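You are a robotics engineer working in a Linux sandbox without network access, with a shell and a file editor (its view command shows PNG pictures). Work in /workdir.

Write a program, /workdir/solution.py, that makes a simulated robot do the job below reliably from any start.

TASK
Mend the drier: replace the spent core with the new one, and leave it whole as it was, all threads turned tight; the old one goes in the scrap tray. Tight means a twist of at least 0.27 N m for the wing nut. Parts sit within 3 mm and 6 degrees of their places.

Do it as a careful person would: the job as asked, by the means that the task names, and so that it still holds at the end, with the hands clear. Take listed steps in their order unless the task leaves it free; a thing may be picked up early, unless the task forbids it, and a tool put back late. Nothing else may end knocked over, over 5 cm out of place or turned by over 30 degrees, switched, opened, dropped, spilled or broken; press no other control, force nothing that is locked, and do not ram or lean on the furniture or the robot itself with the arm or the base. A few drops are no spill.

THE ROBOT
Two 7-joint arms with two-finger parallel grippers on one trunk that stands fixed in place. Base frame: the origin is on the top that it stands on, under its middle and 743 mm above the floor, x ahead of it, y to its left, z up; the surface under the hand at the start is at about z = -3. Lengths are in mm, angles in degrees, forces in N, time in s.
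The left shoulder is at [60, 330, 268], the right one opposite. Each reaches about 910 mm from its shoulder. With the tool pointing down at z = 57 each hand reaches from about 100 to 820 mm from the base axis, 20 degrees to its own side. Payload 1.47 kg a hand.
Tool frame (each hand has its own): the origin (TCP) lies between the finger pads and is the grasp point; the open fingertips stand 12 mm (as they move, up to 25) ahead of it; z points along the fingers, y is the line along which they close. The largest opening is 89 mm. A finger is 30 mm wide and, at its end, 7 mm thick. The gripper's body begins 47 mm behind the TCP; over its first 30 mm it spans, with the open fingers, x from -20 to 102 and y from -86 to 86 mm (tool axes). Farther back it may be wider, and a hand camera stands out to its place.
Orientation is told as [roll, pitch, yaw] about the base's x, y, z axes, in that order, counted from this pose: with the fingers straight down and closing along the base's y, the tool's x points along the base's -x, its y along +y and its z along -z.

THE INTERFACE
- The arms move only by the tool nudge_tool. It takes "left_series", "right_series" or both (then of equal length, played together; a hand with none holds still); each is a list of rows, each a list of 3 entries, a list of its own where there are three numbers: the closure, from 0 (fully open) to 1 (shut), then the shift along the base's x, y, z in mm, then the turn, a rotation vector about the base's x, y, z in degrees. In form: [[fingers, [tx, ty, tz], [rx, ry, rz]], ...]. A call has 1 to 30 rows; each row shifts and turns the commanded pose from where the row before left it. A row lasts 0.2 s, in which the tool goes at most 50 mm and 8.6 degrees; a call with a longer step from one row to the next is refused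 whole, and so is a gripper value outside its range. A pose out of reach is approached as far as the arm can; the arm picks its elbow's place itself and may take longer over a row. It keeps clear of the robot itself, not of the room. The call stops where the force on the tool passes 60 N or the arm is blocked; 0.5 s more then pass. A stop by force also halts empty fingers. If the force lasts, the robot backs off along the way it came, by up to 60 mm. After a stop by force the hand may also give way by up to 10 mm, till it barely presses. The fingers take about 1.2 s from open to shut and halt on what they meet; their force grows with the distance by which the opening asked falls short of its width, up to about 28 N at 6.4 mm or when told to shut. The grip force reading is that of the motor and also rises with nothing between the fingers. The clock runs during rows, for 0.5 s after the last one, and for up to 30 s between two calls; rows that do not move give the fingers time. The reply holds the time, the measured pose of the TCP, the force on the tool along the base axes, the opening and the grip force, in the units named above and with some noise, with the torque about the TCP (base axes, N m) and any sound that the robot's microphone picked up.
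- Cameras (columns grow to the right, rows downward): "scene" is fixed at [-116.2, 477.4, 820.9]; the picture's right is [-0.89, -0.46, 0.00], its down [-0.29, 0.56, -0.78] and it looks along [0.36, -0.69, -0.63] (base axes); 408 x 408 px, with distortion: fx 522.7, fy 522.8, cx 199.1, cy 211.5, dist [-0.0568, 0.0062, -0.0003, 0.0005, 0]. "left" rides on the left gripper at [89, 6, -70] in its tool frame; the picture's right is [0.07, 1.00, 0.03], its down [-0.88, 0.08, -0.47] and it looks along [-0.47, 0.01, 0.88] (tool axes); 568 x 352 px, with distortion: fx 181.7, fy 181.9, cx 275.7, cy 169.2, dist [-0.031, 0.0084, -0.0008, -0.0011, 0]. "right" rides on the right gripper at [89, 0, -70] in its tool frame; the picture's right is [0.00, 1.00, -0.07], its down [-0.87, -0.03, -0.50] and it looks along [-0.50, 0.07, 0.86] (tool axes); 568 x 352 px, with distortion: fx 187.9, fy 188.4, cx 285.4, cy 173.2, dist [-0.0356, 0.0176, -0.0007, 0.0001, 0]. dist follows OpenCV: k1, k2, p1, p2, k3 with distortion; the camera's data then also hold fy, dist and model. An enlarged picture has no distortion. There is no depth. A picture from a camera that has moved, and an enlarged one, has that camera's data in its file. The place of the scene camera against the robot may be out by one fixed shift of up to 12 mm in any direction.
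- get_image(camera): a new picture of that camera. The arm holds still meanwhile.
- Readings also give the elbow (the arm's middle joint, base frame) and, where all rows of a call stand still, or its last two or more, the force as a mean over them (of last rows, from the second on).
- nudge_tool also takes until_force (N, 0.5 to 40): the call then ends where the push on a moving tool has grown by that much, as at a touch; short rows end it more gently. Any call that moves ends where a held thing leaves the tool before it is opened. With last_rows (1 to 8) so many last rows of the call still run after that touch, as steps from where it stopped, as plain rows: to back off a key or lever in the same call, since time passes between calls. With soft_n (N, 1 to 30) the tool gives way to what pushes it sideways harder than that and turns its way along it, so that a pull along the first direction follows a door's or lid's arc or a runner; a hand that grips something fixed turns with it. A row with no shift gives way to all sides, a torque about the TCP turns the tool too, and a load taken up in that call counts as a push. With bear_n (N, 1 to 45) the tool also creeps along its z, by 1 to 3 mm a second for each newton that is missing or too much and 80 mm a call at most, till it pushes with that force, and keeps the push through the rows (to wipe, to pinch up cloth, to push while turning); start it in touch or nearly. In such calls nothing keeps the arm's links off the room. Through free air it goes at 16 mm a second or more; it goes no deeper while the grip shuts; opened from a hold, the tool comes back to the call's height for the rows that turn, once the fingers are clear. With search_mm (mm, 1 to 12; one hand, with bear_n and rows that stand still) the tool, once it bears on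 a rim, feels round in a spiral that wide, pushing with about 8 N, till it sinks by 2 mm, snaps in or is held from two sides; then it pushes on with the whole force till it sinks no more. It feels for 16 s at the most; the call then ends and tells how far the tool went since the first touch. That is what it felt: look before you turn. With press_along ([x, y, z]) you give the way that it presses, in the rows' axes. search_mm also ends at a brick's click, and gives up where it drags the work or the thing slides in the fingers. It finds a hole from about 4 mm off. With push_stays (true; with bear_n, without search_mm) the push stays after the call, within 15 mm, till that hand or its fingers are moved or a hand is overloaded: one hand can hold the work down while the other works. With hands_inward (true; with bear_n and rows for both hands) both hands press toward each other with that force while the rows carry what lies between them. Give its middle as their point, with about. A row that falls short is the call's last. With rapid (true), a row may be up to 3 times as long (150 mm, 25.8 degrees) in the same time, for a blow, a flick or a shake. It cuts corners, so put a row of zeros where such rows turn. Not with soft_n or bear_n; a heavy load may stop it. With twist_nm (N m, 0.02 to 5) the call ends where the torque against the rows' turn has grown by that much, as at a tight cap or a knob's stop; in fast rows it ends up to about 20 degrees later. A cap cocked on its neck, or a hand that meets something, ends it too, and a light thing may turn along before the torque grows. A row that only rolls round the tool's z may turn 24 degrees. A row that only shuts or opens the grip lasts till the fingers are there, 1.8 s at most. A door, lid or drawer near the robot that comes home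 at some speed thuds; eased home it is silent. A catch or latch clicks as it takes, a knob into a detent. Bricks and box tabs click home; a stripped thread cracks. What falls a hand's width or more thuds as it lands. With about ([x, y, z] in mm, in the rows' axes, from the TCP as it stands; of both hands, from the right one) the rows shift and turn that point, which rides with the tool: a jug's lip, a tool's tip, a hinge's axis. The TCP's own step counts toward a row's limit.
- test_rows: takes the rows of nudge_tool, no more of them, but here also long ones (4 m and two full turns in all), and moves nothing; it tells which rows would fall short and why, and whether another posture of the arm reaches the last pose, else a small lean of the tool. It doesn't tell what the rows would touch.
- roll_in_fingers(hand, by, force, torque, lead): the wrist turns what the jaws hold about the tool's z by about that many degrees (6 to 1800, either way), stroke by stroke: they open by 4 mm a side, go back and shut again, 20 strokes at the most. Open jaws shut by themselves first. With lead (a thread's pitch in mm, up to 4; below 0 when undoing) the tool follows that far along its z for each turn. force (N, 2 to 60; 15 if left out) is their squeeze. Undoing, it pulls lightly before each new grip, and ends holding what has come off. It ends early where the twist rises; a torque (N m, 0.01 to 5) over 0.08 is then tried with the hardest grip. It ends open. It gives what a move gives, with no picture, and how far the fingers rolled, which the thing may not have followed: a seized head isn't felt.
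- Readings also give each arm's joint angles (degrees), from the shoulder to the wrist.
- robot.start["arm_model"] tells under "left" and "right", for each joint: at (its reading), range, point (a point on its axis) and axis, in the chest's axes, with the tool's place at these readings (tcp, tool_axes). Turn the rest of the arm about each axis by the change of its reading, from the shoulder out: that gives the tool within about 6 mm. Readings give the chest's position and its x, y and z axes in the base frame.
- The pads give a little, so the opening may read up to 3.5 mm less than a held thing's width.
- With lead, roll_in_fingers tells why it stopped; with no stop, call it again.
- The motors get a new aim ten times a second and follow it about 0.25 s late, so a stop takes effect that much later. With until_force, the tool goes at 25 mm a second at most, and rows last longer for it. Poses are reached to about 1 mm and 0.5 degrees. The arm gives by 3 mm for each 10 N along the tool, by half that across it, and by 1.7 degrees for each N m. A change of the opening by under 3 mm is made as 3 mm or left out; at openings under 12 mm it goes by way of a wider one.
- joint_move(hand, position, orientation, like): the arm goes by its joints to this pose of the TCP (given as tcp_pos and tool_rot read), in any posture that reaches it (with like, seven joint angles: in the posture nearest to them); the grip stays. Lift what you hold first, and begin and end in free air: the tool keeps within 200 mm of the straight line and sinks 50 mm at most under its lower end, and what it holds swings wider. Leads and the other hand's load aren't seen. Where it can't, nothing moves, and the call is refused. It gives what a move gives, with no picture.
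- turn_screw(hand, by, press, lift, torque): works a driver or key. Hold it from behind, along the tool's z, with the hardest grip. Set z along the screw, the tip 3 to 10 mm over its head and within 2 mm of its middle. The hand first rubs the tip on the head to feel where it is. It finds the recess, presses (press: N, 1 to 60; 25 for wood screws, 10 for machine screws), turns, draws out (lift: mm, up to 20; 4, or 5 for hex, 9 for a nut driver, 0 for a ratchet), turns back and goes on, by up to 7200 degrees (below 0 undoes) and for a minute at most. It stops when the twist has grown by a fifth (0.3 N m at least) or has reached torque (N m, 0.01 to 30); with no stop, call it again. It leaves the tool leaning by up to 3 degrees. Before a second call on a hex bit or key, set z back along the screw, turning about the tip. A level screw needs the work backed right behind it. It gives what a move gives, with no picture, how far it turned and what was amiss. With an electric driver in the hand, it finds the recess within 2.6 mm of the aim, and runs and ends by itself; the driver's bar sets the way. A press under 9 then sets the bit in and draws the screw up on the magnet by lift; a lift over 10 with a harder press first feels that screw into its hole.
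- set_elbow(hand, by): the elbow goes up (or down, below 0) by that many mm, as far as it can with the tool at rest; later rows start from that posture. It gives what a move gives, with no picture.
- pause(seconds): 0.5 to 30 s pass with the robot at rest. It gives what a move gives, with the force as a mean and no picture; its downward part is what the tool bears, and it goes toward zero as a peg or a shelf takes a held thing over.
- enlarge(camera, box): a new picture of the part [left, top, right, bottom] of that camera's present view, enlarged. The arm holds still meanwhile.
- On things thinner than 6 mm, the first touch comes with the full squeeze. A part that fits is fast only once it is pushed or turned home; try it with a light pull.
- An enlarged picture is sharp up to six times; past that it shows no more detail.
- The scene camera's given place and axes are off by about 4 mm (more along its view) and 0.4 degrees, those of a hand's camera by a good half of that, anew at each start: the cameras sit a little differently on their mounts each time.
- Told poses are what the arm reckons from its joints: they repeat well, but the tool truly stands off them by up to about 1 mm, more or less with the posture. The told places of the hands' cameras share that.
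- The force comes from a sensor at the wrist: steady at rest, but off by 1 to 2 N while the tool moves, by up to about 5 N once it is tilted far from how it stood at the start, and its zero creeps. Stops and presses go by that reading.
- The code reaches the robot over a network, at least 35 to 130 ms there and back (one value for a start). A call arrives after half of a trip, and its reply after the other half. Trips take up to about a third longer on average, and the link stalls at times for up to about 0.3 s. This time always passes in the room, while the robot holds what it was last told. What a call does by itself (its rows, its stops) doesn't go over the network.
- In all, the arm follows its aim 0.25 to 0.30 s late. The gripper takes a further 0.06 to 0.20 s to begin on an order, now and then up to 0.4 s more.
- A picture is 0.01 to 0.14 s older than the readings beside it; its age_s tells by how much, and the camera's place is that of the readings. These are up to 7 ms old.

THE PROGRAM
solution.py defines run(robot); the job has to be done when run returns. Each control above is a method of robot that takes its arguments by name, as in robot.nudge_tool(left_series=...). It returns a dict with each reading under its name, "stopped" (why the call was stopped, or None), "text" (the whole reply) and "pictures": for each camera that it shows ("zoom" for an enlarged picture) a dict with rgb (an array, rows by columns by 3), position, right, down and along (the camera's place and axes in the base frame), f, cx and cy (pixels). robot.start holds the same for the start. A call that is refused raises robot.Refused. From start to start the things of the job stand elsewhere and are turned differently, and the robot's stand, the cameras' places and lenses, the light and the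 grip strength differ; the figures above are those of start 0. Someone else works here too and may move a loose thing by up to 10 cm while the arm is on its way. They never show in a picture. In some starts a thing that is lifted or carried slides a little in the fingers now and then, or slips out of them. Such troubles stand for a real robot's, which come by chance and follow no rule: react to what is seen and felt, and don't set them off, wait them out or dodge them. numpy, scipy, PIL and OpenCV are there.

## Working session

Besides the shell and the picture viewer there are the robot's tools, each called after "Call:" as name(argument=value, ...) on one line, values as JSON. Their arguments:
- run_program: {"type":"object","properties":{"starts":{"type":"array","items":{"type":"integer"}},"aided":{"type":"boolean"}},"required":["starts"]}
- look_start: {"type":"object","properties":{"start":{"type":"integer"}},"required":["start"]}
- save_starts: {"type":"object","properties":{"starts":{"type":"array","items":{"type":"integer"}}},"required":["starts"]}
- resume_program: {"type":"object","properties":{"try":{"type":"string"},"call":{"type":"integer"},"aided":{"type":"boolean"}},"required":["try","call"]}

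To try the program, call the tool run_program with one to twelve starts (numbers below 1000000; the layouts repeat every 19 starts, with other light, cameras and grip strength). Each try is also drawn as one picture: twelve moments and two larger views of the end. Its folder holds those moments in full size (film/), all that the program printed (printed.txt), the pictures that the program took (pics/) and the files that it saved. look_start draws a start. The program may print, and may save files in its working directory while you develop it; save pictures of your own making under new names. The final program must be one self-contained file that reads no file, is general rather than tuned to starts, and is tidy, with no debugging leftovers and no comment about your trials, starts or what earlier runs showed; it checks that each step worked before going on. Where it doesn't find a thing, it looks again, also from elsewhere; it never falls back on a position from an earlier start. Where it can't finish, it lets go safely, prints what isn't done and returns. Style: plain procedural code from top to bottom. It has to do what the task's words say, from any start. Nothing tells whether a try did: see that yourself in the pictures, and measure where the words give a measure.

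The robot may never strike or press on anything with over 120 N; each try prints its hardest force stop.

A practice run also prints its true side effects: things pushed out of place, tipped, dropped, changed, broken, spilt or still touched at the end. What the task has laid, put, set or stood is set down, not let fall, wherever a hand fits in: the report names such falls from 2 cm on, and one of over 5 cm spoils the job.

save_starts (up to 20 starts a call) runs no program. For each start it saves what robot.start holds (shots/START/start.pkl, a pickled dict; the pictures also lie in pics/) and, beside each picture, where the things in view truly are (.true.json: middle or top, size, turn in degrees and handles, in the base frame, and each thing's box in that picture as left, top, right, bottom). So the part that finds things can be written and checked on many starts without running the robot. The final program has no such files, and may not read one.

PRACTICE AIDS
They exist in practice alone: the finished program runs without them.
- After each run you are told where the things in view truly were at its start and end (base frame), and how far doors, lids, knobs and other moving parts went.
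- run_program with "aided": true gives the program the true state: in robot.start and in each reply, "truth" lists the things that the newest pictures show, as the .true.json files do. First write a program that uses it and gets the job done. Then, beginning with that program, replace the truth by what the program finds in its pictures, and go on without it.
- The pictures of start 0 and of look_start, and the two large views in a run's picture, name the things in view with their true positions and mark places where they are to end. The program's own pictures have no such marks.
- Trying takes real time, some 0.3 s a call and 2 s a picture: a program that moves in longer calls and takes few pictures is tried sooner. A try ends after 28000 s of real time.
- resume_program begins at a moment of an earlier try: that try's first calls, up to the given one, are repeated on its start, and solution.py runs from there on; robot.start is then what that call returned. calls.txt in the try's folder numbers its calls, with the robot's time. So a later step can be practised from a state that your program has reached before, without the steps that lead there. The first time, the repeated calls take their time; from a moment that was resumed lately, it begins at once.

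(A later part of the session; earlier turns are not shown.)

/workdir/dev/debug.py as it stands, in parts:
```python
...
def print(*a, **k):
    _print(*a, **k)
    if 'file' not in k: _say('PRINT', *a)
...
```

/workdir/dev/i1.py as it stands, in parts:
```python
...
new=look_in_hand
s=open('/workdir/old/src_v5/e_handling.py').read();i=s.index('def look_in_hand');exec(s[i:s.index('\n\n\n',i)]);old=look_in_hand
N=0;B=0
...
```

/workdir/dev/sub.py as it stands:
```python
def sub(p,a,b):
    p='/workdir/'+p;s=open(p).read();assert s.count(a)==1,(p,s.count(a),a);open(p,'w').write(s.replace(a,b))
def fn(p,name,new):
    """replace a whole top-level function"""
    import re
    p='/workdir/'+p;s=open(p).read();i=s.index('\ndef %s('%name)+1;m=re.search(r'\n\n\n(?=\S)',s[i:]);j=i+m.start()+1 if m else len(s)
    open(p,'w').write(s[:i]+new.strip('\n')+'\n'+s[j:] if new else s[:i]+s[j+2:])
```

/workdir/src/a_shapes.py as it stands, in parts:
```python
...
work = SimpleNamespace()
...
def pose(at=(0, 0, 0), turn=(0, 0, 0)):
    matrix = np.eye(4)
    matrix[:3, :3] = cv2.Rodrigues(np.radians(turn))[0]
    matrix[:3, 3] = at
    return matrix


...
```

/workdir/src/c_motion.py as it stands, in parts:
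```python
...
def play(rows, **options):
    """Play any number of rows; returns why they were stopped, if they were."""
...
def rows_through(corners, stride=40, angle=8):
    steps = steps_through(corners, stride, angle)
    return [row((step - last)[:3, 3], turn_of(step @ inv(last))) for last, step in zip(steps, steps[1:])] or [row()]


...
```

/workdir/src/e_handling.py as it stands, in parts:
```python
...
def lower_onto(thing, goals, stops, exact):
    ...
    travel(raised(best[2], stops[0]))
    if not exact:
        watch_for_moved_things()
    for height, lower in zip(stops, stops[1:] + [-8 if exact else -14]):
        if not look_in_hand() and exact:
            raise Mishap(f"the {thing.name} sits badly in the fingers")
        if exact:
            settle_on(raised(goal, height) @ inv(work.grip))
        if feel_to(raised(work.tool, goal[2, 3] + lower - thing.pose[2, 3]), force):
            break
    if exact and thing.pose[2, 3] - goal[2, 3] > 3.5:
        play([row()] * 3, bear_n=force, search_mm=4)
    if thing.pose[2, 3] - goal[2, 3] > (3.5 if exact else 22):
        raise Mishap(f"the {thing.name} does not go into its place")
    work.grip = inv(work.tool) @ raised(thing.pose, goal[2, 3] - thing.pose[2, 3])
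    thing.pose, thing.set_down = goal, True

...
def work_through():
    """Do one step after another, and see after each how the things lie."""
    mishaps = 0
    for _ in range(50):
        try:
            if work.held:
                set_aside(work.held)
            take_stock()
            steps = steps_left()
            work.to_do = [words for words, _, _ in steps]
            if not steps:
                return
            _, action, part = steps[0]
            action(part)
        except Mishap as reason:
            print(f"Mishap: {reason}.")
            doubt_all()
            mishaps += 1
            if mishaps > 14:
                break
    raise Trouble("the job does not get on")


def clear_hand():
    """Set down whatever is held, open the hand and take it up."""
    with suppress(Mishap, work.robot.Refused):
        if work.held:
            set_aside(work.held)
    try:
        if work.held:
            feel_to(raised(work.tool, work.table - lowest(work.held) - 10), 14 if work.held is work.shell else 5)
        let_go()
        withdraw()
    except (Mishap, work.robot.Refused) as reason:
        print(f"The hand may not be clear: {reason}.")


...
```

Call:
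run_program(starts=[340,341,342,343,344,345,346,347,348,349,350,351])

```text
start 340: the program ran to its end; ended at 1038 s after 723 calls; force stops 0; side effects: none; picture: runs/025_start340/film.png
truly, at the start (base frame, mm): new core middle [393.0, -138.0, 38.0], turned 68.0 degrees; drier shell middle [216.0, -118.0, 109.0], turned -85.0 degrees; wing nut middle [211.0, -58.0, 168.0], turned 124.0 degrees; wing nut middle [221.0, -179.0, 165.0], turned -85.0 degrees; scrap tray top [367.0, 108.0, 0.0], turned -59.0 degrees; scrap tray middle [367.0, 108.0, 14.0], turned -59.0 degrees
truly, at the end (base frame, mm): drier shell middle [216.0, -118.0, 109.0], turned -86.0 degrees; wing nut middle [211.0, -58.0, 166.0], turned 64.0 degrees; wing nut middle [221.0, -179.0, 165.0], turned 100.0 degrees; spent core middle [369.0, 105.0, 42.0], turned -80.0 degrees; scrap tray top [367.0, 108.0, 0.0], turned -59.0 degrees
The drier is mended.

start 341: the program ran to its end; ended at 936 s after 594 calls; force stops 0; side effects: none; picture: runs/025_start341/film.png
truly, at the start (base frame, mm): new core middle [458.0, -107.0, 31.0], turned 72.0 degrees; drier shell middle [305.0, -125.0, 102.0], turned -94.0 degrees; wing nut middle [309.0, -65.0, 158.0], turned 148.0 degrees; wing nut middle [300.0, -184.0, 157.0], turned -94.0 degrees; scrap tray top [223.0, 170.0, -6.0], turned -104.0 degrees; scrap tray middle [223.0, 170.0, 7.0], turned -104.0 degrees
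truly, at the end (base frame, mm): drier shell middle [304.0, -125.0, 102.0], turned -94.0 degrees; wing nut middle [309.0, -65.0, 157.0], turned 132.0 degrees; wing nut middle [300.0, -184.0, 157.0], turned 112.0 degrees; spent core middle [223.0, 170.0, 35.0], turned -80.0 degrees; scrap tray top [223.0, 170.0, -6.0], turned -104.0 degrees; leaflet middle [463.0, -528.0, 131.0], turned -108.0 degrees
The drier is mended.

start 342: the program ran to its end; ended at 992 s after 617 calls; force stops 0; side effects: none; picture: runs/025_start342/film.png
truly, at the start (base frame, mm): new core middle [240.0, -201.0, 40.0], turned 95.0 degrees; drier shell middle [255.0, -23.0, 113.0], turned -87.0 degrees; wing nut middle [252.0, 40.0, 174.0], turned -100.0 degrees; wing nut middle [259.0, -85.0, 173.0], turned -148.0 degrees; scrap tray top [348.0, 160.0, 1.0], turned -83.0 degrees; leaflet middle [592.0, -225.0, 129.0], turned -90.0 degrees; scrap tray middle [348.0, 160.0, 14.0], turned -83.0 degrees
truly, at the end (base frame, mm): drier shell middle [255.0, -24.0, 113.0], turned -87.0 degrees; wing nut middle [252.0, 40.0, 172.0], turned -76.0 degrees; wing nut middle [259.0, -85.0, 172.0], turned -74.0 degrees; spent core middle [348.0, 160.0, 44.0], turned -83.0 degrees; scrap tray middle [348.0, 160.0, 14.0], turned -83.0 degrees
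The drier is mended.

start 343: the program ran to its end; ended at 1078 s after 651 calls; force stops 0; side effects: none; picture: runs/025_start343/film.png
truly, at the start (base frame, mm): new core middle [63.0, -168.0, 39.0], turned -174.0 degrees; drier shell middle [167.0, -75.0, 110.0], turned -84.0 degrees; wing nut middle [161.0, -15.0, 167.0], turned -84.0 degrees; wing nut middle [173.0, -135.0, 167.0], turned -84.0 degrees; scrap tray top [312.0, 83.0, 1.0], turned -92.0 degrees; leaflet middle [433.0, -306.0, 126.0], turned -80.0 degrees; scrap tray middle [312.0, 83.0, 15.0], turned -92.0 degrees
truly, at the end (base frame, mm): drier shell middle [167.0, -76.0, 110.0], turned -84.0 degrees; wing nut middle [161.0, -15.0, 167.0], turned -173.0 degrees; wing nut middle [173.0, -135.0, 167.0], turned -180.0 degrees; spent core middle [312.0, 81.0, 43.0], turned -80.0 degrees; scrap tray top [312.0, 83.0, 1.0], turned -92.0 degrees; leaflet middle [433.0, -306.0, 126.0], turned -80.0 degrees
The drier is mended.

start 344: the program ran to its end; ended at 970 s after 631 calls; force stops 1, the hardest at 60 N; side effects: none; picture: runs/025_start344/film.png
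truly, at the start (base frame, mm): new core middle [382.0, -66.0, 36.0], turned 81.0 degrees; drier shell middle [266.0, -28.0, 109.0], turned -97.0 degrees; wing nut middle [273.0, 33.0, 166.0], turned -97.0 degrees; wing nut middle [259.0, -89.0, 166.0], turned -97.0 degrees; scrap tray top [356.0, 223.0, -2.0], turned -102.0 degrees
truly, at the end (base frame, mm): drier shell middle [266.0, -29.0, 109.0], turned -96.0 degrees; wing nut middle [273.0, 33.0, 166.0], turned 164.0 degrees; wing nut middle [259.0, -89.0, 166.0], turned 155.0 degrees; spent core middle [356.0, 226.0, 40.0], turned -80.0 degrees; leaflet middle [436.0, -455.0, 123.0], turned -81.0 degrees
The drier is mended.

start 345: the program ran to its end; ended at 1094 s after 663 calls; force stops 0; side effects: none; picture: runs/025_start345/film.png
truly, at the start (base frame, mm): new core middle [333.0, -217.0, 39.0], turned -5.0 degrees; drier shell middle [347.0, -80.0, 110.0], turned -83.0 degrees; wing nut middle [340.0, -21.0, 167.0], turned -65.0 degrees; wing nut middle [354.0, -140.0, 166.0], turned -83.0 degrees; scrap tray top [431.0, 183.0, 2.0], turned -74.0 degrees; scrap tray middle [431.0, 183.0, 15.0], turned -74.0 degrees
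truly, at the end (base frame, mm): drier shell middle [348.0, -81.0, 110.0], turned -83.0 degrees; wing nut middle [340.0, -21.0, 166.0], turned 168.0 degrees; wing nut middle [354.0, -140.0, 166.0], turned 150.0 degrees; spent core middle [431.0, 183.0, 43.0], turned -80.0 degrees; scrap tray top [431.0, 183.0, 2.0], turned -74.0 degrees
The drier is mended.

start 346: the program ran to its end; ended at 947 s after 668 calls; force stops 0; side effects: none; picture: runs/025_start346/film.png
truly, at the start (base frame, mm): new core middle [450.0, 45.0, 33.0], turned 167.0 degrees; drier shell middle [335.0, -53.0, 103.0], turned -86.0 degrees; wing nut middle [331.0, 7.0, 160.0], turned 7.0 degrees; wing nut middle [340.0, -113.0, 160.0], turned -86.0 degrees; scrap tray top [228.0, 129.0, -5.0], turned -40.0 degrees; leaflet middle [564.0, -341.0, 122.0], turned -96.0 degrees
truly, at the end (base frame, mm): drier shell middle [336.0, -53.0, 103.0], turned -86.0 degrees; wing nut middle [331.0, 7.0, 160.0], turned 154.0 degrees; wing nut middle [340.0, -113.0, 160.0], turned -111.0 degrees; spent core middle [230.0, 128.0, 37.0], turned -80.0 degrees; scrap tray top [228.0, 129.0, -5.0], turned -40.0 degrees; scrap tray middle [228.0, 129.0, 10.0], turned -40.0 degrees
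The drier is mended.

start 347: the program ran to its end; ended at 989 s after 646 calls; force stops 0; side effects: none; picture: runs/025_start347/film.png
truly, at the start (base frame, mm): new core middle [121.0, -25.0, 34.0], turned 81.0 degrees; drier shell middle [278.0, -36.0, 106.0], turned -86.0 degrees; wing nut middle [274.0, 25.0, 166.0], turned -102.0 degrees; wing nut middle [282.0, -98.0, 166.0], turned 42.0 degrees; scrap tray top [304.0, 218.0, -5.0], turned -71.0 degrees; leaflet middle [534.0, -202.0, 126.0], turned -76.0 degrees; scrap tray middle [304.0, 218.0, 9.0], turned -71.0 degrees
truly, at the end (base frame, mm): drier shell middle [277.0, -37.0, 106.0], turned -87.0 degrees; wing nut middle [274.0, 25.0, 164.0], turned 42.0 degrees; wing nut middle [282.0, -98.0, 164.0], turned 174.0 degrees; spent core middle [304.0, 219.0, 38.0], turned -80.0 degrees; scrap tray top [304.0, 218.0, -5.0], turned -71.0 degrees; leaflet middle [534.0, -202.0, 126.0], turned -76.0 degrees
The drier is mended.

start 348: the program ran to its end; ended at 1175 s after 789 calls; force stops 0; side effects: none; picture: runs/025_start348/film.png
truly, at the start (base frame, mm): new core middle [260.0, -168.0, 37.0], turned 17.0 degrees; drier shell middle [306.0, -5.0, 108.0], turned -96.0 degrees; wing nut middle [312.0, 55.0, 165.0], turned -96.0 degrees; wing nut middle [300.0, -65.0, 166.0], turned -81.0 degrees; scrap tray top [249.0, 299.0, 0.0], turned -90.0 degrees; leaflet middle [542.0, -288.0, 126.0], turned -90.0 degrees; scrap tray middle [249.0, 299.0, 14.0], turned -90.0 degrees
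truly, at the end (base frame, mm): drier shell middle [307.0, -5.0, 108.0], turned -96.0 degrees; wing nut middle [300.0, -65.0, 165.0], turned 103.0 degrees; spent core middle [245.0, 300.0, 41.0], turned -81.0 degrees
Mishap: the shell has slipped.
Mishap: the new core has been moved.
The drier is mended.

start 349: the program ran to its end; ended at 960 s after 632 calls; force stops 0; side effects: none; picture: runs/025_start349/film.png
truly, at the start (base frame, mm): new core middle [124.0, -155.0, 38.0], turned 23.0 degrees; drier shell middle [275.0, -88.0, 108.0], turned -90.0 degrees; wing nut middle [275.0, -29.0, 166.0], turned 35.0 degrees; wing nut middle [275.0, -148.0, 164.0], turned -90.0 degrees; scrap tray top [199.0, 151.0, 1.0], turned -137.0 degrees; leaflet middle [506.0, -259.0, 133.0], turned -100.0 degrees
truly, at the end (base frame, mm): drier shell middle [275.0, -89.0, 108.0], turned -90.0 degrees; wing nut middle [275.0, -29.0, 164.0], turned 106.0 degrees; wing nut middle [275.0, -148.0, 164.0], turned -107.0 degrees; spent core middle [197.0, 150.0, 42.0], turned -81.0 degrees; scrap tray top [199.0, 151.0, 1.0], turned -137.0 degrees
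The drier is mended.

start 350: the program ran to its end; ended at 1004 s after 654 calls; force stops 0; side effects: none; picture: runs/025_start350/film.png
truly, at the start (base frame, mm): new core middle [201.0, -180.0, 30.0], turned -115.0 degrees; drier shell middle [303.0, -58.0, 97.0], turned -97.0 degrees; wing nut middle [310.0, -2.0, 151.0], turned -158.0 degrees; wing nut middle [296.0, -115.0, 152.0], turned 122.0 degrees; scrap tray top [396.0, 209.0, -5.0], turned -101.0 degrees; scrap tray middle [396.0, 209.0, 8.0], turned -101.0 degrees
truly, at the end (base frame, mm): drier shell middle [303.0, -58.0, 97.0], turned -97.0 degrees; wing nut middle [310.0, -2.0, 151.0], turned -96.0 degrees; wing nut middle [296.0, -115.0, 150.0], turned 76.0 degrees; spent core middle [396.0, 209.0, 34.0], turned -80.0 degrees; scrap tray top [396.0, 209.0, -5.0], turned -101.0 degrees; leaflet middle [431.0, -481.0, 118.0], turned -115.0 degrees
The drier is mended.

start 351: the program ran to its end; ended at 1043 s after 705 calls; force stops 0; side effects: none; picture: runs/025_start351/film.png
truly, at the start (base frame, mm): new core middle [83.0, -137.0, 38.0], turned 137.0 degrees; drier shell middle [245.0, -89.0, 108.0], turned -89.0 degrees; wing nut middle [244.0, -30.0, 164.0], turned -157.0 degrees; wing nut middle [245.0, -148.0, 163.0], turned -89.0 degrees; scrap tray top [213.0, 185.0, 1.0], turned -39.0 degrees; leaflet middle [466.0, -427.0, 132.0], turned -100.0 degrees; scrap tray middle [213.0, 185.0, 14.0], turned -39.0 degrees
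truly, at the end (base frame, mm): drier shell middle [245.0, -89.0, 108.0], turned -90.0 degrees; wing nut middle [244.0, -30.0, 163.0], turned 13.0 degrees; wing nut middle [245.0, -148.0, 163.0], turned 169.0 degrees; spent core middle [215.0, 184.0, 42.0], turned -80.0 degrees; scrap tray top [213.0, 185.0, 1.0], turned -39.0 degrees
The drier is mended.
```

```bash
cd /workdir && ls runs/025_start344 | head; grep -n -i -E "60 N|passed|overload|blocked" runs/025_start344/calls.txt | head; head -5 runs/025_start344/calls.txt | cut -c1-250; awk '{print}' runs/025_start344/calls.txt | grep -i "stop" | cut -c1-200 | head -40
```

```text
calls.txt
film
film.png
pics
printed.txt
solution.py
1 3.4 s nudge_tool
2 5.8 s joint_move
3 5.9 s test_rows
4 7.8 s nudge_tool
5 7.9 s get_image
```

View /workdir/runs/025_start344/film.png

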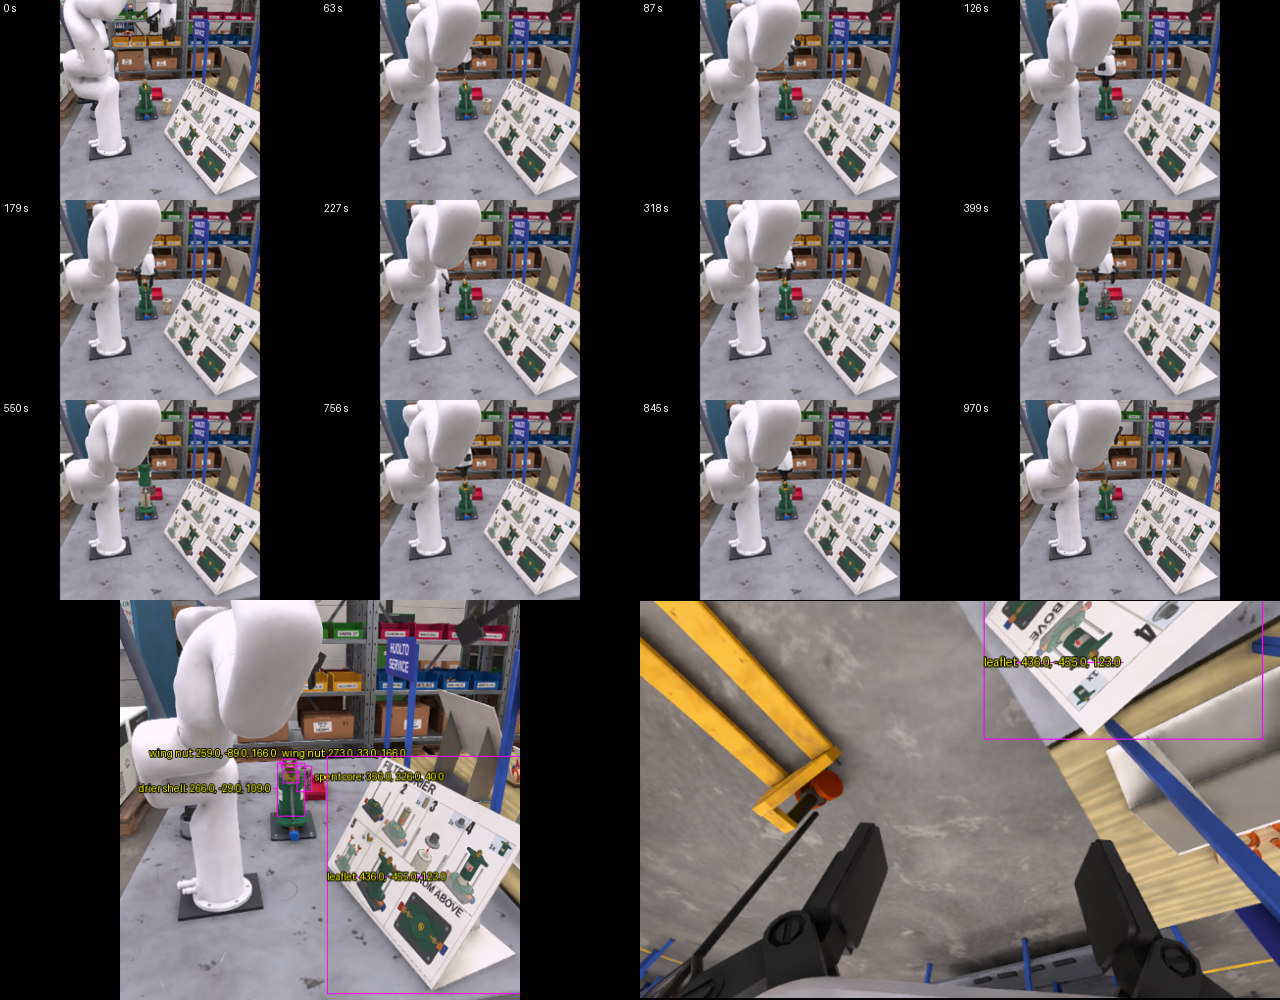

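```bash
cd /workdir && python3 - <<'E'
L=[l.split() for l in open('runs/025_start344/calls.txt')]
t=0;o=[]
for l in L:
    d=float(l[1])-t;t=float(l[1]);k=l[3]
    o.append(('\n[%s %.0f] '%(l[0],t) if k in('enlarge',) else '')+{'nudge_tool':'%.1f'%d,'test_rows':'t','enlarge':'E','get_image':'G','joint_move':'J','pause':'P'}[k]+(' '+' '.join(l[4:]) if l[4:] else ''))
print(' '.join(o))
E
```

```text
3.4 J t 1.9 G 1.6 G 1.4 G 1.4 G 
[12 13] E t 1.6 G 
[16 18] E 1.4 G 
[19 19] E 1.4 G 
[22 21] E 1.5 G 
[25 22] E J 1.7 
[28 26] E t 2.8 1.6 
[32 60] E t 3.1 
[35 63] E t 2.2 1.3 
[39 68] E t 3.1 
[42 72] E t 2.7 G 1.1 
[47 76] E J t 3.3 
[51 81] E t 2.1 
[54 84] E t 3.3 
[57 87] E J t 1.6 
[61 96] E t 3.3 
[64 100] E t 1.6 1.4 0.9 0.8 1.4 1.6 2.0 2.1 2.2 1.6 2.2 1.7 2.2 1.8 2.2 1.7 2.2 1.8 2.2 2.1 2.2 0.8 1.8 2.3 1.4 2.3 1.7 2.2 1.6 2.2 1.8 2.3 1.6 2.2 1.8 2.2 1.6 2.3 0.8 1.9 2.2 2.1 2.2 0.8 1.9 2.2 2.0 2.2 1.8 2.3 1.6 2.2 1.6 2.2 1.7 2.2 1.8 2.2 1.1 t 3.5 G 
[128 215] E 1.9 1.3 t 1.5 1.8 
[134 222] E J t 3.4 
[138 227] E t 1.6 2.4 1.4 1.7 2.0 1.8 2.2 1.6 2.3 1.6 2.3 1.8 2.3 1.4 2.3 0.8 1.6 2.2 1.6 2.2 1.9 2.2 1.6 2.2 1.8 2.3 1.6 2.2 1.6 2.2 1.6 2.3 1.8 2.2 1.6 2.2 0.9 1.8 2.2 1.6 2.2 1.9 2.2 1.6 2.2 1.6 2.3 1.6 2.4 1.8 2.2 1.4 2.3 1.8 2.2 1.6 2.2 1.9 2.2 1.0 t 3.4 G 
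[203 347] E 2.0 1.2 t 1.2 1.6 
[209 354] E t 3.3 
[212 357] E t 2.8 G 2.8 
[217 364] E 2.9 0.9 1.4 t 5.9 G 
[224 377] E 2.6 1.2 t 1.8 1.6 
[230 385] E t 3.2 
[233 388] E t 1.8 
[236 391] E t 3.0 
[239 394] E J t 2.2 G 2.4 
[245 401] E 1.1 0.8 0.8 1.6 0.9 1.4 t 3.3 G 
[255 413] E 2.2 1.2 t 2.6 1.6 
[261 422] E t 5.7 
[264 427] E J t 1.7 G 1.5 
[270 432] E t 3.1 
[273 436] E t 2.0 G 2.0 
[278 441] E 1.1 0.9 0.8 2.2 0.8 2.0 t 5.7 G 
[288 457] E 2.9 1.2 t 1.6 1.4 
[294 465] E J t 3.2 
[298 469] E t 3.1 G 1.4 G 2.5 
[305 477] E 1.2 0.8 0.8 2.2 0.8 2.1 t 4.3 
[314 489] E 1.2 2.2 1.2 t 1.6 1.2 
[321 498] E J t 4.8 
[325 504] E t 1.7 G 1.8 G 1.6 
[332 511] E 1.1 0.8 1.6 0.9 1.4 t 3.3 
[340 521] E 1.1 0.8 0.8 1.9 1.2 t 1.4 1.6 
[349 530] E t 3.3 
[352 534] E t 2.0 G 2.2 
[357 538] E 1.1 0.8 1.0 2.2 0.8 1.4 t 3.9 
[366 550] E 1.1 0.8 0.8 4.8 
[371 557] E 1.1 0.8 2.5 1.2 t 1.8 1.6 
[379 567] E t 3.0 
[382 570] E J t 1.5 1.5 1.8 
[388 577] E 1.1 0.9 0.9 1.6 0.8 1.4 t 4.0 
[397 588] E 1.1 0.8 0.8 1.6 t 6.6 4.2 1.9 t 2.3 1.8 
[409 610] E t 3.0 
[412 613] E J t 1.4 2.1 0.8 0.8 0.9 1.6 1.8 1.8 1.6 2.2 1.7 2.6 1.4 2.2 0.8 1.8 3.5 1.6 2.2 1.8 2.2 1.5 2.4 1.8 2.6 1.6 2.2 1.9 2.2 1.4 2.3 1.8 2.6 1.6 2.2 1.8 2.6 1.5 2.2 1.8 7.4 2.9 2.2 0.8 1.8 6.7 1.8 2.2 1.8 3.2 0.8 0.8 0.8 0.8 0.9 0.8 1.2 t 1.7 1.8 
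[475 730] E J t 3.8 
[479 736] E t 1.7 G 1.6 G 1.8 
[486 742] E 1.1 1.6 0.8 1.4 t 6.7 1.2 
[494 755] E 1.0 0.8 0.8 1.6 t 6.7 4.2 1.6 t 1.3 1.8 
[506 775] E t 3.0 
[509 778] E t 1.5 3.2 0.8 1.4 1.8 2.1 1.6 2.2 1.8 3.1 1.6 2.2 0.8 1.8 3.1 1.6 2.3 1.8 2.2 1.5 2.2 1.8 3.0 1.6 2.2 1.9 2.2 1.6 2.4 1.8 7.1 1.6 2.2 1.8 6.9 1.6 2.2 0.8 1.6 7.4 1.7 2.2 1.8 7.8 2.4 2.3 1.8 2.5 0.8 0.8 0.8 0.9 0.8 0.8 0.8 0.8 0.8 0.9 1.2 t 1.5 1.8 
[573 907] E t 3.0 
[576 910] E t 1.4 
[579 912] E t 3.0 
[582 916] E t 2.6 
[585 919] E t 3.3 
[588 923] E J t 0.8 
[592 926] E t 3.1 
[595 929] E t 3.1 
[598 933] E J t 4.1 
[602 938] E t 1.5 
[605 941] E t 3.0 
[608 944] E t 1.5 1.4 0.8 0.9 0.8 1.4 1.8 0.8 0.9 2.2 t 1.3 1.6 
[623 960] E J t 3.3 
[627 965] E J 1.2 t 1.9
```

```bash
cd /workdir && sed -n 452,472p runs/025_start344/calls.txt | tr '\n' ';'; cat > solution.py <<'E'
def run(robot):
    print(robot.start.get("stopped"))
    print(robot.start["text"])
E
```

```text
452 685.5 s nudge_tool;453 687.7 s nudge_tool;454 689.5 s nudge_tool;455 696.9 s nudge_tool;456 699.8 s nudge_tool;457 702.0 s nudge_tool;458 702.8 s nudge_tool;459 704.6 s nudge_tool;460 711.3 s nudge_tool;461 713.1 s nudge_tool;462 715.3 s nudge_tool;463 717.1 s nudge_tool;464 720.3 s nudge_tool;465 721.1 s nudge_tool;466 721.9 s nudge_tool;467 722.7 s nudge_tool;468 723.5 s nudge_tool;469 724.4 s nudge_tool;470 725.2 s nudge_tool;471 726.4 s nudge_tool;472 726.9 s test_rows;
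```

Call:
resume_program(try="025_start344", call=456)

```text
start 344: the program ran to its end; ended at 700 s after 0 calls; force stops 1, the hardest at 60 N; side effects: the hand isn't clear of svc shell; picture: runs/026_start344/film.png
truly, at the start (base frame, mm): new core middle [382.0, -66.0, 36.0], turned 81.0 degrees; drier shell middle [266.0, -28.0, 109.0], turned -97.0 degrees; wing nut middle [273.0, 33.0, 166.0], turned -97.0 degrees; wing nut middle [259.0, -89.0, 166.0], turned -97.0 degrees; scrap tray top [356.0, 223.0, -2.0], turned -102.0 degrees
truly, at the end (base frame, mm): new core middle [267.0, -28.0, 79.0], turned 10.0 degrees; drier shell middle [266.0, -29.0, 109.0], turned -96.0 degrees; wing nut middle [416.0, 39.0, 6.0], turned -120.0 degrees; wing nut middle [259.0, -89.0, 167.0], turned 59.0 degrees; spent core middle [356.0, 226.0, 40.0], turned -80.0 degrees; scrap tray top [356.0, 223.0, -2.0], turned -102.0 degrees; scrap tray middle [356.0, 223.0, 11.0], turned -102.0 degrees; leaflet middle [436.0, -455.0, 123.0], turned -81.0 degrees
None
clock: 699.8
left_tcp_pos: [259.2, -89.0, 192.6]
left_tool_rot: [0.2, -0.1, 59.2]
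left_contact_force: [0.6, 0.0, 0.0]
left_mean force: [0.72, 0.13, -0.05]
left_ft_torque: [-0.02, 0.08, 0.0]
left_gripper_width: 52.1
left_grasp_force: 0.1
left_joint angles: [32.9, 1.4, 31.9, 121.5, -0.9, 57.4, -55.5]
left_elbow: [89.1, 277.9, 559.9]
right_tcp_pos: [439.9, -715.0, 440.1]
right_tool_rot: [0.0, -0.1, -45.0]
right_contact_force: [-0.1, 0.0, 0.4]
right_mean force: [-0.09, -0.04, 0.41]
right_ft_torque: [0.0, 0.0, 0.02]
right_gripper_width: 88.9
right_grasp_force: 0.1
right_joint angles: [96.5, -41.6, -92.6, 50.7, -48.0, 116.7, -158.5]
right_elbow: [134.2, -519.0, 486.0]
left joints allow a turn about the tool's z of: [120.0, -230.0]
chest position: [-0.1, 0.1, 268.0]
chest axes: [[1.0, 0.0, 0.0], [0.0, 1.0, 0.0], [0.0, 0.0, 1.0]]
stops so far: 1, the hardest at 60 N
```

```bash
cd /workdir; cat > solution.py <<'E'
def run(robot):
    print(robot.start.get("stopped"))
    print([l for l in robot.start["text"].split("\n") if not l.startswith(("right","chest"))])
E
```

```text
(no output)
```

Call:
resume_program(try="025_start344", call=202)

```text
start 344: the program ran to its end; ended at 347 s after 0 calls; force stops 1, the hardest at 60 N; side effects: svc nut0 is still touched; picture: runs/027_start344/film.png
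truly, at the start (base frame, mm): new core middle [382.0, -66.0, 36.0], turned 81.0 degrees; drier shell middle [266.0, -28.0, 109.0], turned -97.0 degrees; wing nut middle [273.0, 33.0, 166.0], turned -97.0 degrees; wing nut middle [259.0, -89.0, 166.0], turned -97.0 degrees; scrap tray top [356.0, 223.0, -2.0], turned -102.0 degrees
truly, at the end (base frame, mm): new core middle [382.0, -66.0, 36.0], turned 81.0 degrees; drier shell middle [266.0, -28.0, 109.0], turned -97.0 degrees; wing nut middle [416.0, 40.0, 25.0], turned -120.0 degrees; wing nut middle [130.0, 24.0, 6.0], turned 40.0 degrees; scrap tray middle [356.0, 223.0, 11.0], turned -102.0 degrees; leaflet middle [436.0, -455.0, 123.0], turned -81.0 degrees
None
['taken']
```

Call:
resume_program(try="025_start344", call=72)

```text
start 344: the program ran to its end; ended at 110 s after 0 calls; force stops 0; side effects: svc nut1 is still touched; svc nut1 was turned back after it was tightened; picture: runs/028_start344/film.png
truly, at the start (base frame, mm): new core middle [382.0, -66.0, 36.0], turned 81.0 degrees; drier shell middle [266.0, -28.0, 109.0], turned -97.0 degrees; wing nut middle [273.0, 33.0, 166.0], turned -97.0 degrees; wing nut middle [259.0, -89.0, 166.0], turned -97.0 degrees; scrap tray top [356.0, 223.0, -2.0], turned -102.0 degrees
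truly, at the end (base frame, mm): new core middle [382.0, -66.0, 36.0], turned 81.0 degrees; drier shell middle [266.0, -28.0, 109.0], turned -97.0 degrees; wing nut middle [273.0, 33.0, 166.0], turned -97.0 degrees; wing nut middle [259.0, -89.0, 167.0], turned 60.0 degrees; scrap tray top [356.0, 223.0, -2.0], turned -102.0 degrees; scrap tray middle [356.0, 223.0, 11.0], turned -102.0 degrees; leaflet middle [436.0, -455.0, 123.0], turned -81.0 degrees
None
['clock: 109.9', 'left_tcp_pos: [259.1, -88.8, 193.2]', 'left_tool_rot: [0.0, 0.3, -120.1]', 'left_contact_force: [4.3, -2.7, 0.0]', 'left_ft_torque: [-0.02, 0.0, -0.04]', 'left_gripper_width: 5.2', 'left_grasp_force: 26.7', 'left_joint angles: [73.0, 1.1, -8.4, 121.6, 0.0, 57.5, 124.5]', 'left_elbow: [83.8, 277.1, 559.9]', "left joints allow a turn about the tool's z of: [300.0, -50.0]"]
```

Call:
resume_program(try="025_start344", call=124)

```text
start 344: the program ran to its end; ended at 209 s after 0 calls; force stops 0; side effects: svc nut1 is still touched; picture: runs/029_start344/film.png
truly, at the start (base frame, mm): new core middle [382.0, -66.0, 36.0], turned 81.0 degrees; drier shell middle [266.0, -28.0, 109.0], turned -97.0 degrees; wing nut middle [273.0, 33.0, 166.0], turned -97.0 degrees; wing nut middle [259.0, -89.0, 166.0], turned -97.0 degrees; scrap tray top [356.0, 223.0, -2.0], turned -102.0 degrees
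truly, at the end (base frame, mm): new core middle [382.0, -66.0, 36.0], turned 81.0 degrees; drier shell middle [266.0, -28.0, 109.0], turned -97.0 degrees; wing nut middle [273.0, 33.0, 166.0], turned -97.0 degrees; wing nut middle [258.0, -89.0, 184.0], turned 60.0 degrees; scrap tray middle [356.0, 223.0, 11.0], turned -102.0 degrees; leaflet middle [436.0, -455.0, 123.0], turned -81.0 degrees
None
['clock: 209.2', 'left_tcp_pos: [258.1, -88.1, 211.2]', 'left_tool_rot: [-0.2, 0.0, -120.2]', 'left_contact_force: [0.3, 0.0, -0.4]', 'left_ft_torque: [0.0, 0.03, -0.01]', 'left_gripper_width: 5.2', 'left_grasp_force: 26.7', 'left_joint angles: [33.9, -0.2, 30.7, 120.0, 0.3, 60.4, 124.2]', 'left_elbow: [81.8, 283.1, 560.9]', "left joints allow a turn about the tool's z of: [300.0, -50.0]"]
```

```bash
cd /workdir && sed -n 125,202p runs/025_start344/calls.txt | awk '{d=$2-p;p=$2;printf "%s:%.1f%s ",$1,d,($4=="nudge_tool"?"":substr($4,1,1))}'
```

```text
125:211.3t 126:3.5 127:0.1g 128:0.2e 129:1.9 130:1.3 131:0.5t 132:1.5 133:1.8 134:0.1e 135:1.3j 136:0.2t 137:3.4 138:0.1e 139:0.6t 140:1.6 141:2.4 142:1.4 143:1.7 144:2.0 145:1.8 146:2.2 147:1.6 148:2.3 149:1.6 150:2.3 151:1.8 152:2.3 153:1.4 154:2.3 155:0.8 156:1.6 157:2.2 158:1.6 159:2.2 160:1.9 161:2.2 162:1.6 163:2.2 164:1.8 165:2.3 166:1.6 167:2.2 168:1.6 169:2.2 170:1.6 171:2.3 172:1.8 173:2.2 174:1.6 175:2.2 176:0.9 177:1.8 178:2.2 179:1.6 180:2.2 181:1.9 182:2.2 183:1.6 184:2.2 185:1.6 186:2.3 187:1.6 188:2.4 189:1.8 190:2.2 191:1.4 192:2.3 193:1.8 194:2.2 195:1.6 196:2.2 197:1.9 198:2.2 199:1.0 200:2.1t 201:3.4 202:0.0g 
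```

Call:
resume_program(try="025_start344", call=144)

```text
start 344: the program ran to its end; ended at 237 s after 0 calls; force stops 1, the hardest at 60 N; side effects: svc nut0 is still touched; svc nut0 was turned back after it was tightened; picture: runs/030_start344/film.png
truly, at the start (base frame, mm): new core middle [382.0, -66.0, 36.0], turned 81.0 degrees; drier shell middle [266.0, -28.0, 109.0], turned -97.0 degrees; wing nut middle [273.0, 33.0, 166.0], turned -97.0 degrees; wing nut middle [259.0, -89.0, 166.0], turned -97.0 degrees; scrap tray top [356.0, 223.0, -2.0], turned -102.0 degrees
truly, at the end (base frame, mm): new core middle [382.0, -66.0, 36.0], turned 81.0 degrees; drier shell middle [266.0, -28.0, 109.0], turned -97.0 degrees; wing nut middle [273.0, 33.0, 167.0], turned 45.0 degrees; wing nut middle [130.0, 24.0, 6.0], turned 40.0 degrees; scrap tray middle [356.0, 223.0, 11.0], turned -102.0 degrees; leaflet middle [436.0, -455.0, 123.0], turned -81.0 degrees
None
['clock: 236.9', 'left_tcp_pos: [273.7, 34.2, 192.0]', 'left_tool_rot: [-0.1, -0.1, -134.5]', 'left_contact_force: [0.7, 3.1, 1.6]', 'left_ft_torque: [-0.03, 0.04, -0.04]', 'left_gripper_width: 5.2', 'left_grasp_force: 26.7', 'left_joint angles: [64.8, -18.0, -10.1, 141.2, -3.5, 56.7, 102.5]', 'left_elbow: [50.8, 371.1, 562.9]', "left joints allow a turn about the tool's z of: [320.0, -80.0]", 'stops so far: 1, the hardest at 60 N']
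```

Call:
resume_program(try="025_start344", call=143)

```text
start 344: the program ran to its end; ended at 235 s after 0 calls; force stops 1, the hardest at 60 N; side effects: svc nut0 is still touched; picture: runs/031_start344/film.png
truly, at the start (base frame, mm): new core middle [382.0, -66.0, 36.0], turned 81.0 degrees; drier shell middle [266.0, -28.0, 109.0], turned -97.0 degrees; wing nut middle [273.0, 33.0, 166.0], turned -97.0 degrees; wing nut middle [259.0, -89.0, 166.0], turned -97.0 degrees; scrap tray top [356.0, 223.0, -2.0], turned -102.0 degrees
truly, at the end (base frame, mm): new core middle [382.0, -66.0, 36.0], turned 81.0 degrees; drier shell middle [266.0, -28.0, 109.0], turned -97.0 degrees; wing nut middle [273.0, 33.0, 166.0], turned -97.0 degrees; wing nut middle [130.0, 24.0, 6.0], turned 40.0 degrees; scrap tray middle [356.0, 223.0, 11.0], turned -102.0 degrees; leaflet middle [436.0, -455.0, 123.0], turned -81.0 degrees
None
['clock: 234.9', 'left_tcp_pos: [272.9, 33.0, 191.3]', 'left_tool_rot: [0.0, 0.0, 83.3]', 'left_contact_force: [-1.1, 0.1, 0.2]', 'left_mean force: [-0.24, -0.05, 0.2]', 'left_ft_torque: [-0.01, 0.06, 0.01]', 'left_gripper_width: 5.2', 'left_grasp_force: 26.5', 'left_joint angles: [85.9, -20.4, -29.8, 141.0, -11.8, 57.4, -32.5]', 'left_elbow: [82.1, 390.9, 558.9]', "left joints allow a turn about the tool's z of: [180.0, -220.0]", 'stops so far: 1, the hardest at 60 N']
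```

Call:
resume_program(try="025_start344", call=142)

```text
start 344: the program ran to its end; ended at 233 s after 0 calls; force stops 1, the hardest at 60 N; side effects: the hand isn't clear of svc nut0; picture: runs/032_start344/film.png
truly, at the start (base frame, mm): new core middle [382.0, -66.0, 36.0], turned 81.0 degrees; drier shell middle [266.0, -28.0, 109.0], turned -97.0 degrees; wing nut middle [273.0, 33.0, 166.0], turned -97.0 degrees; wing nut middle [259.0, -89.0, 166.0], turned -97.0 degrees; scrap tray top [356.0, 223.0, -2.0], turned -102.0 degrees
truly, at the end (base frame, mm): new core middle [382.0, -66.0, 36.0], turned 81.0 degrees; drier shell middle [266.0, -28.0, 109.0], turned -97.0 degrees; wing nut middle [273.0, 33.0, 166.0], turned -97.0 degrees; wing nut middle [130.0, 24.0, 6.0], turned 40.0 degrees; scrap tray middle [356.0, 223.0, 11.0], turned -102.0 degrees; leaflet middle [436.0, -455.0, 123.0], turned -81.0 degrees
None
['clock: 233.2', 'left_tcp_pos: [273.2, 33.0, 191.5]', 'left_tool_rot: [0.0, 0.0, 83.3]', 'left_contact_force: [0.3, -0.1, 0.0]', 'left_ft_torque: [-0.01, 0.04, 0.01]', 'left_gripper_width: 51.4', 'left_grasp_force: 0.1', 'left_joint angles: [85.9, -20.3, -29.8, 141.0, -11.8, 57.4, -32.5]', 'left_elbow: [81.8, 391.1, 558.9]', "left joints allow a turn about the tool's z of: [180.0, -220.0]", 'stops so far: 1, the hardest at 60 N']
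```

Call:
resume_program(try="025_start344", call=135)

```text
start 344: the program ran to its end; ended at 224 s after 0 calls; force stops 1, the hardest at 60 N; side effects: none; picture: runs/033_start344/film.png
truly, at the start (base frame, mm): new core middle [382.0, -66.0, 36.0], turned 81.0 degrees; drier shell middle [266.0, -28.0, 109.0], turned -97.0 degrees; wing nut middle [273.0, 33.0, 166.0], turned -97.0 degrees; wing nut middle [259.0, -89.0, 166.0], turned -97.0 degrees; scrap tray top [356.0, 223.0, -2.0], turned -102.0 degrees
truly, at the end (base frame, mm): new core middle [382.0, -66.0, 36.0], turned 81.0 degrees; drier shell middle [266.0, -28.0, 109.0], turned -97.0 degrees; wing nut middle [273.0, 33.0, 166.0], turned -97.0 degrees; wing nut middle [130.0, 24.0, 6.0], turned 40.0 degrees; scrap tray middle [356.0, 223.0, 11.0], turned -102.0 degrees; leaflet middle [436.0, -455.0, 123.0], turned -81.0 degrees
None
['clock: 223.5', 'left_tcp_pos: [129.7, 25.1, 107.6]', 'left_tool_rot: [0.0, 0.1, -149.9]', 'left_contact_force: [0.3, 0.0, 0.1]', 'left_ft_torque: [-0.02, 0.03, 0.0]', 'left_gripper_width: 88.5', 'left_grasp_force: 0.1', 'left_joint angles: [71.2, -19.2, 6.3, 158.1, 3.0, 41.0, 105.0]', 'left_elbow: [38.8, 373.1, 561.9]', 'stops so far: 1, the hardest at 60 N']
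```

Call:
resume_program(try="025_start344", call=129)

```text
start 344: the program ran to its end; ended at 217 s after 0 calls; force stops 1, the hardest at 60 N; side effects: svc nut1 is still touched; picture: runs/034_start344/film.png
truly, at the start (base frame, mm): new core middle [382.0, -66.0, 36.0], turned 81.0 degrees; drier shell middle [266.0, -28.0, 109.0], turned -97.0 degrees; wing nut middle [273.0, 33.0, 166.0], turned -97.0 degrees; wing nut middle [259.0, -89.0, 166.0], turned -97.0 degrees; scrap tray top [356.0, 223.0, -2.0], turned -102.0 degrees
truly, at the end (base frame, mm): new core middle [382.0, -66.0, 36.0], turned 81.0 degrees; drier shell middle [266.0, -28.0, 109.0], turned -97.0 degrees; wing nut middle [273.0, 33.0, 166.0], turned -97.0 degrees; wing nut middle [130.0, 24.0, 6.0], turned 40.0 degrees; scrap tray middle [356.0, 223.0, 11.0], turned -102.0 degrees; leaflet middle [436.0, -455.0, 123.0], turned -81.0 degrees
stopped in row 7 (left hand): the force on the tool passed its limit at 60 N (the readings are from after the stop); the commanded pose is now the measured one
['clock: 217.0', 'left_tcp_pos: [130.7, 25.4, 33.7]', 'left_tool_rot: [0.1, 0.2, -139.6]', 'left_contact_force: [0.4, -0.1, -0.5]', 'left_ft_torque: [0.0, 0.05, -0.01]', 'left_gripper_width: 5.2', 'left_grasp_force: 26.7', 'left_joint angles: [42.4, -5.4, 36.5, 161.0, 7.4, 23.5, 112.3]', 'left_elbow: [49.8, 297.1, 563.9]', "left joints allow a turn about the tool's z of: [290.0, -100.0]", 'stops so far: 1, the hardest at 60 N', 'stopped in row 7 (left hand): the force on the tool passed its limit at 60 N (the readings are from after the stop); the commanded pose is now the measured one']
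```

```bash
cd /workdir && cat > /tmp/p.py <<'E'
import sys;sys.path.insert(0,'dev')
from sub import *
A,B,C,D,E=['src/'+x for x in ('a_shapes.py','b_vision.py','c_motion.py','d_survey.py','e_handling.py')]
fn(C,'feel_to','''
def feel_to(target, force, stride=5):
    """Go slowly to the target; returns why the hand stopped on the way, if it did."""
    return play(rows_through([target], stride, 2), until_force=force)
''')
sub(E,"- thing.pose[2, 3]), force):","- thing.pose[2, 3]), force, 5 if lower > 0 else 2):")
sub(E,"14 if work.held is work.shell else 5)\n","14 if work.held is work.shell else 5, 2)\n")
sub(E,'''        except Mishap as reason:
            print(f"Mishap''','''        except (Mishap, work.robot.Refused) as reason:
            print(f"Mishap''')
E
python3 /tmp/p.py; ls shots | sort -n | tr '\n' ' '; cat dev/plans.py; cat > /tmp/pl.txt <<'E'
{1:[('spring plate',1,'rise',25),('new core',1,'rise',60)],
 2:[('spent core',1,'rise',60),('shell',2,'rise',90)],
 6:[('wing nut',1,'across',0.3),('spring plate',2,'rise',80)],
 7:[('shell',1,'across',0.1),('wing nut',3,'rise',90)],
 8:[('spent core',1,'across',0.3),('spring plate',2,'across',0.6)],
 9:[('new core',1,'rise',40),('wing nut',4,'rise',110)],
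 12:[('spring plate',1,'across',0.25),('shell',2,'rise',60)],
 14:[('wing nut',2,'across',0.25),('new core',1,'across',0.4)],
 15:[('spent core',1,'rise',30),('spring plate',2,'rise',100)],
 5:[('shell',1,'across',0.3)],
 11:[('spring plate',1,'across',0.5)],
 4:[('spring plate',1,'across',0.2),('spent core',1,'across',0.6)]}
E
python3 dev/plans.py /tmp/pl.txt; ./mk.sh dev/debug.py dev/drop.py
```

```text
0 1 2 3 4 5 6 7 8 9 10 11 12 13 14 15 16 17 18 19 20 22 29 34 38 39 41 48 53 57 58 67 76 86 1000 1001 1002 1003 1004 import pickle,sys,re,numpy as np
plans=eval(open(sys.argv[1]).read());out={}
for s,p in plans.items():
    st=pickle.load(open('/workdir/shots/%d/start.pkl'%s,'rb'))
    out[tuple(st['left_tcp_pos'])+tuple(st['right_tcp_pos'])]=p
t=open('/workdir/dev/drop.py').read()
t=re.sub(r'_PLANS = \{.*\}\n','_PLANS = %r\n'%out,t,count=1);open('/workdir/dev/drop.py','w').write(t);print(list(plans))
[1, 2, 6, 7, 8, 9, 12, 14, 15, 5, 11, 4]
1878 solution.py
```

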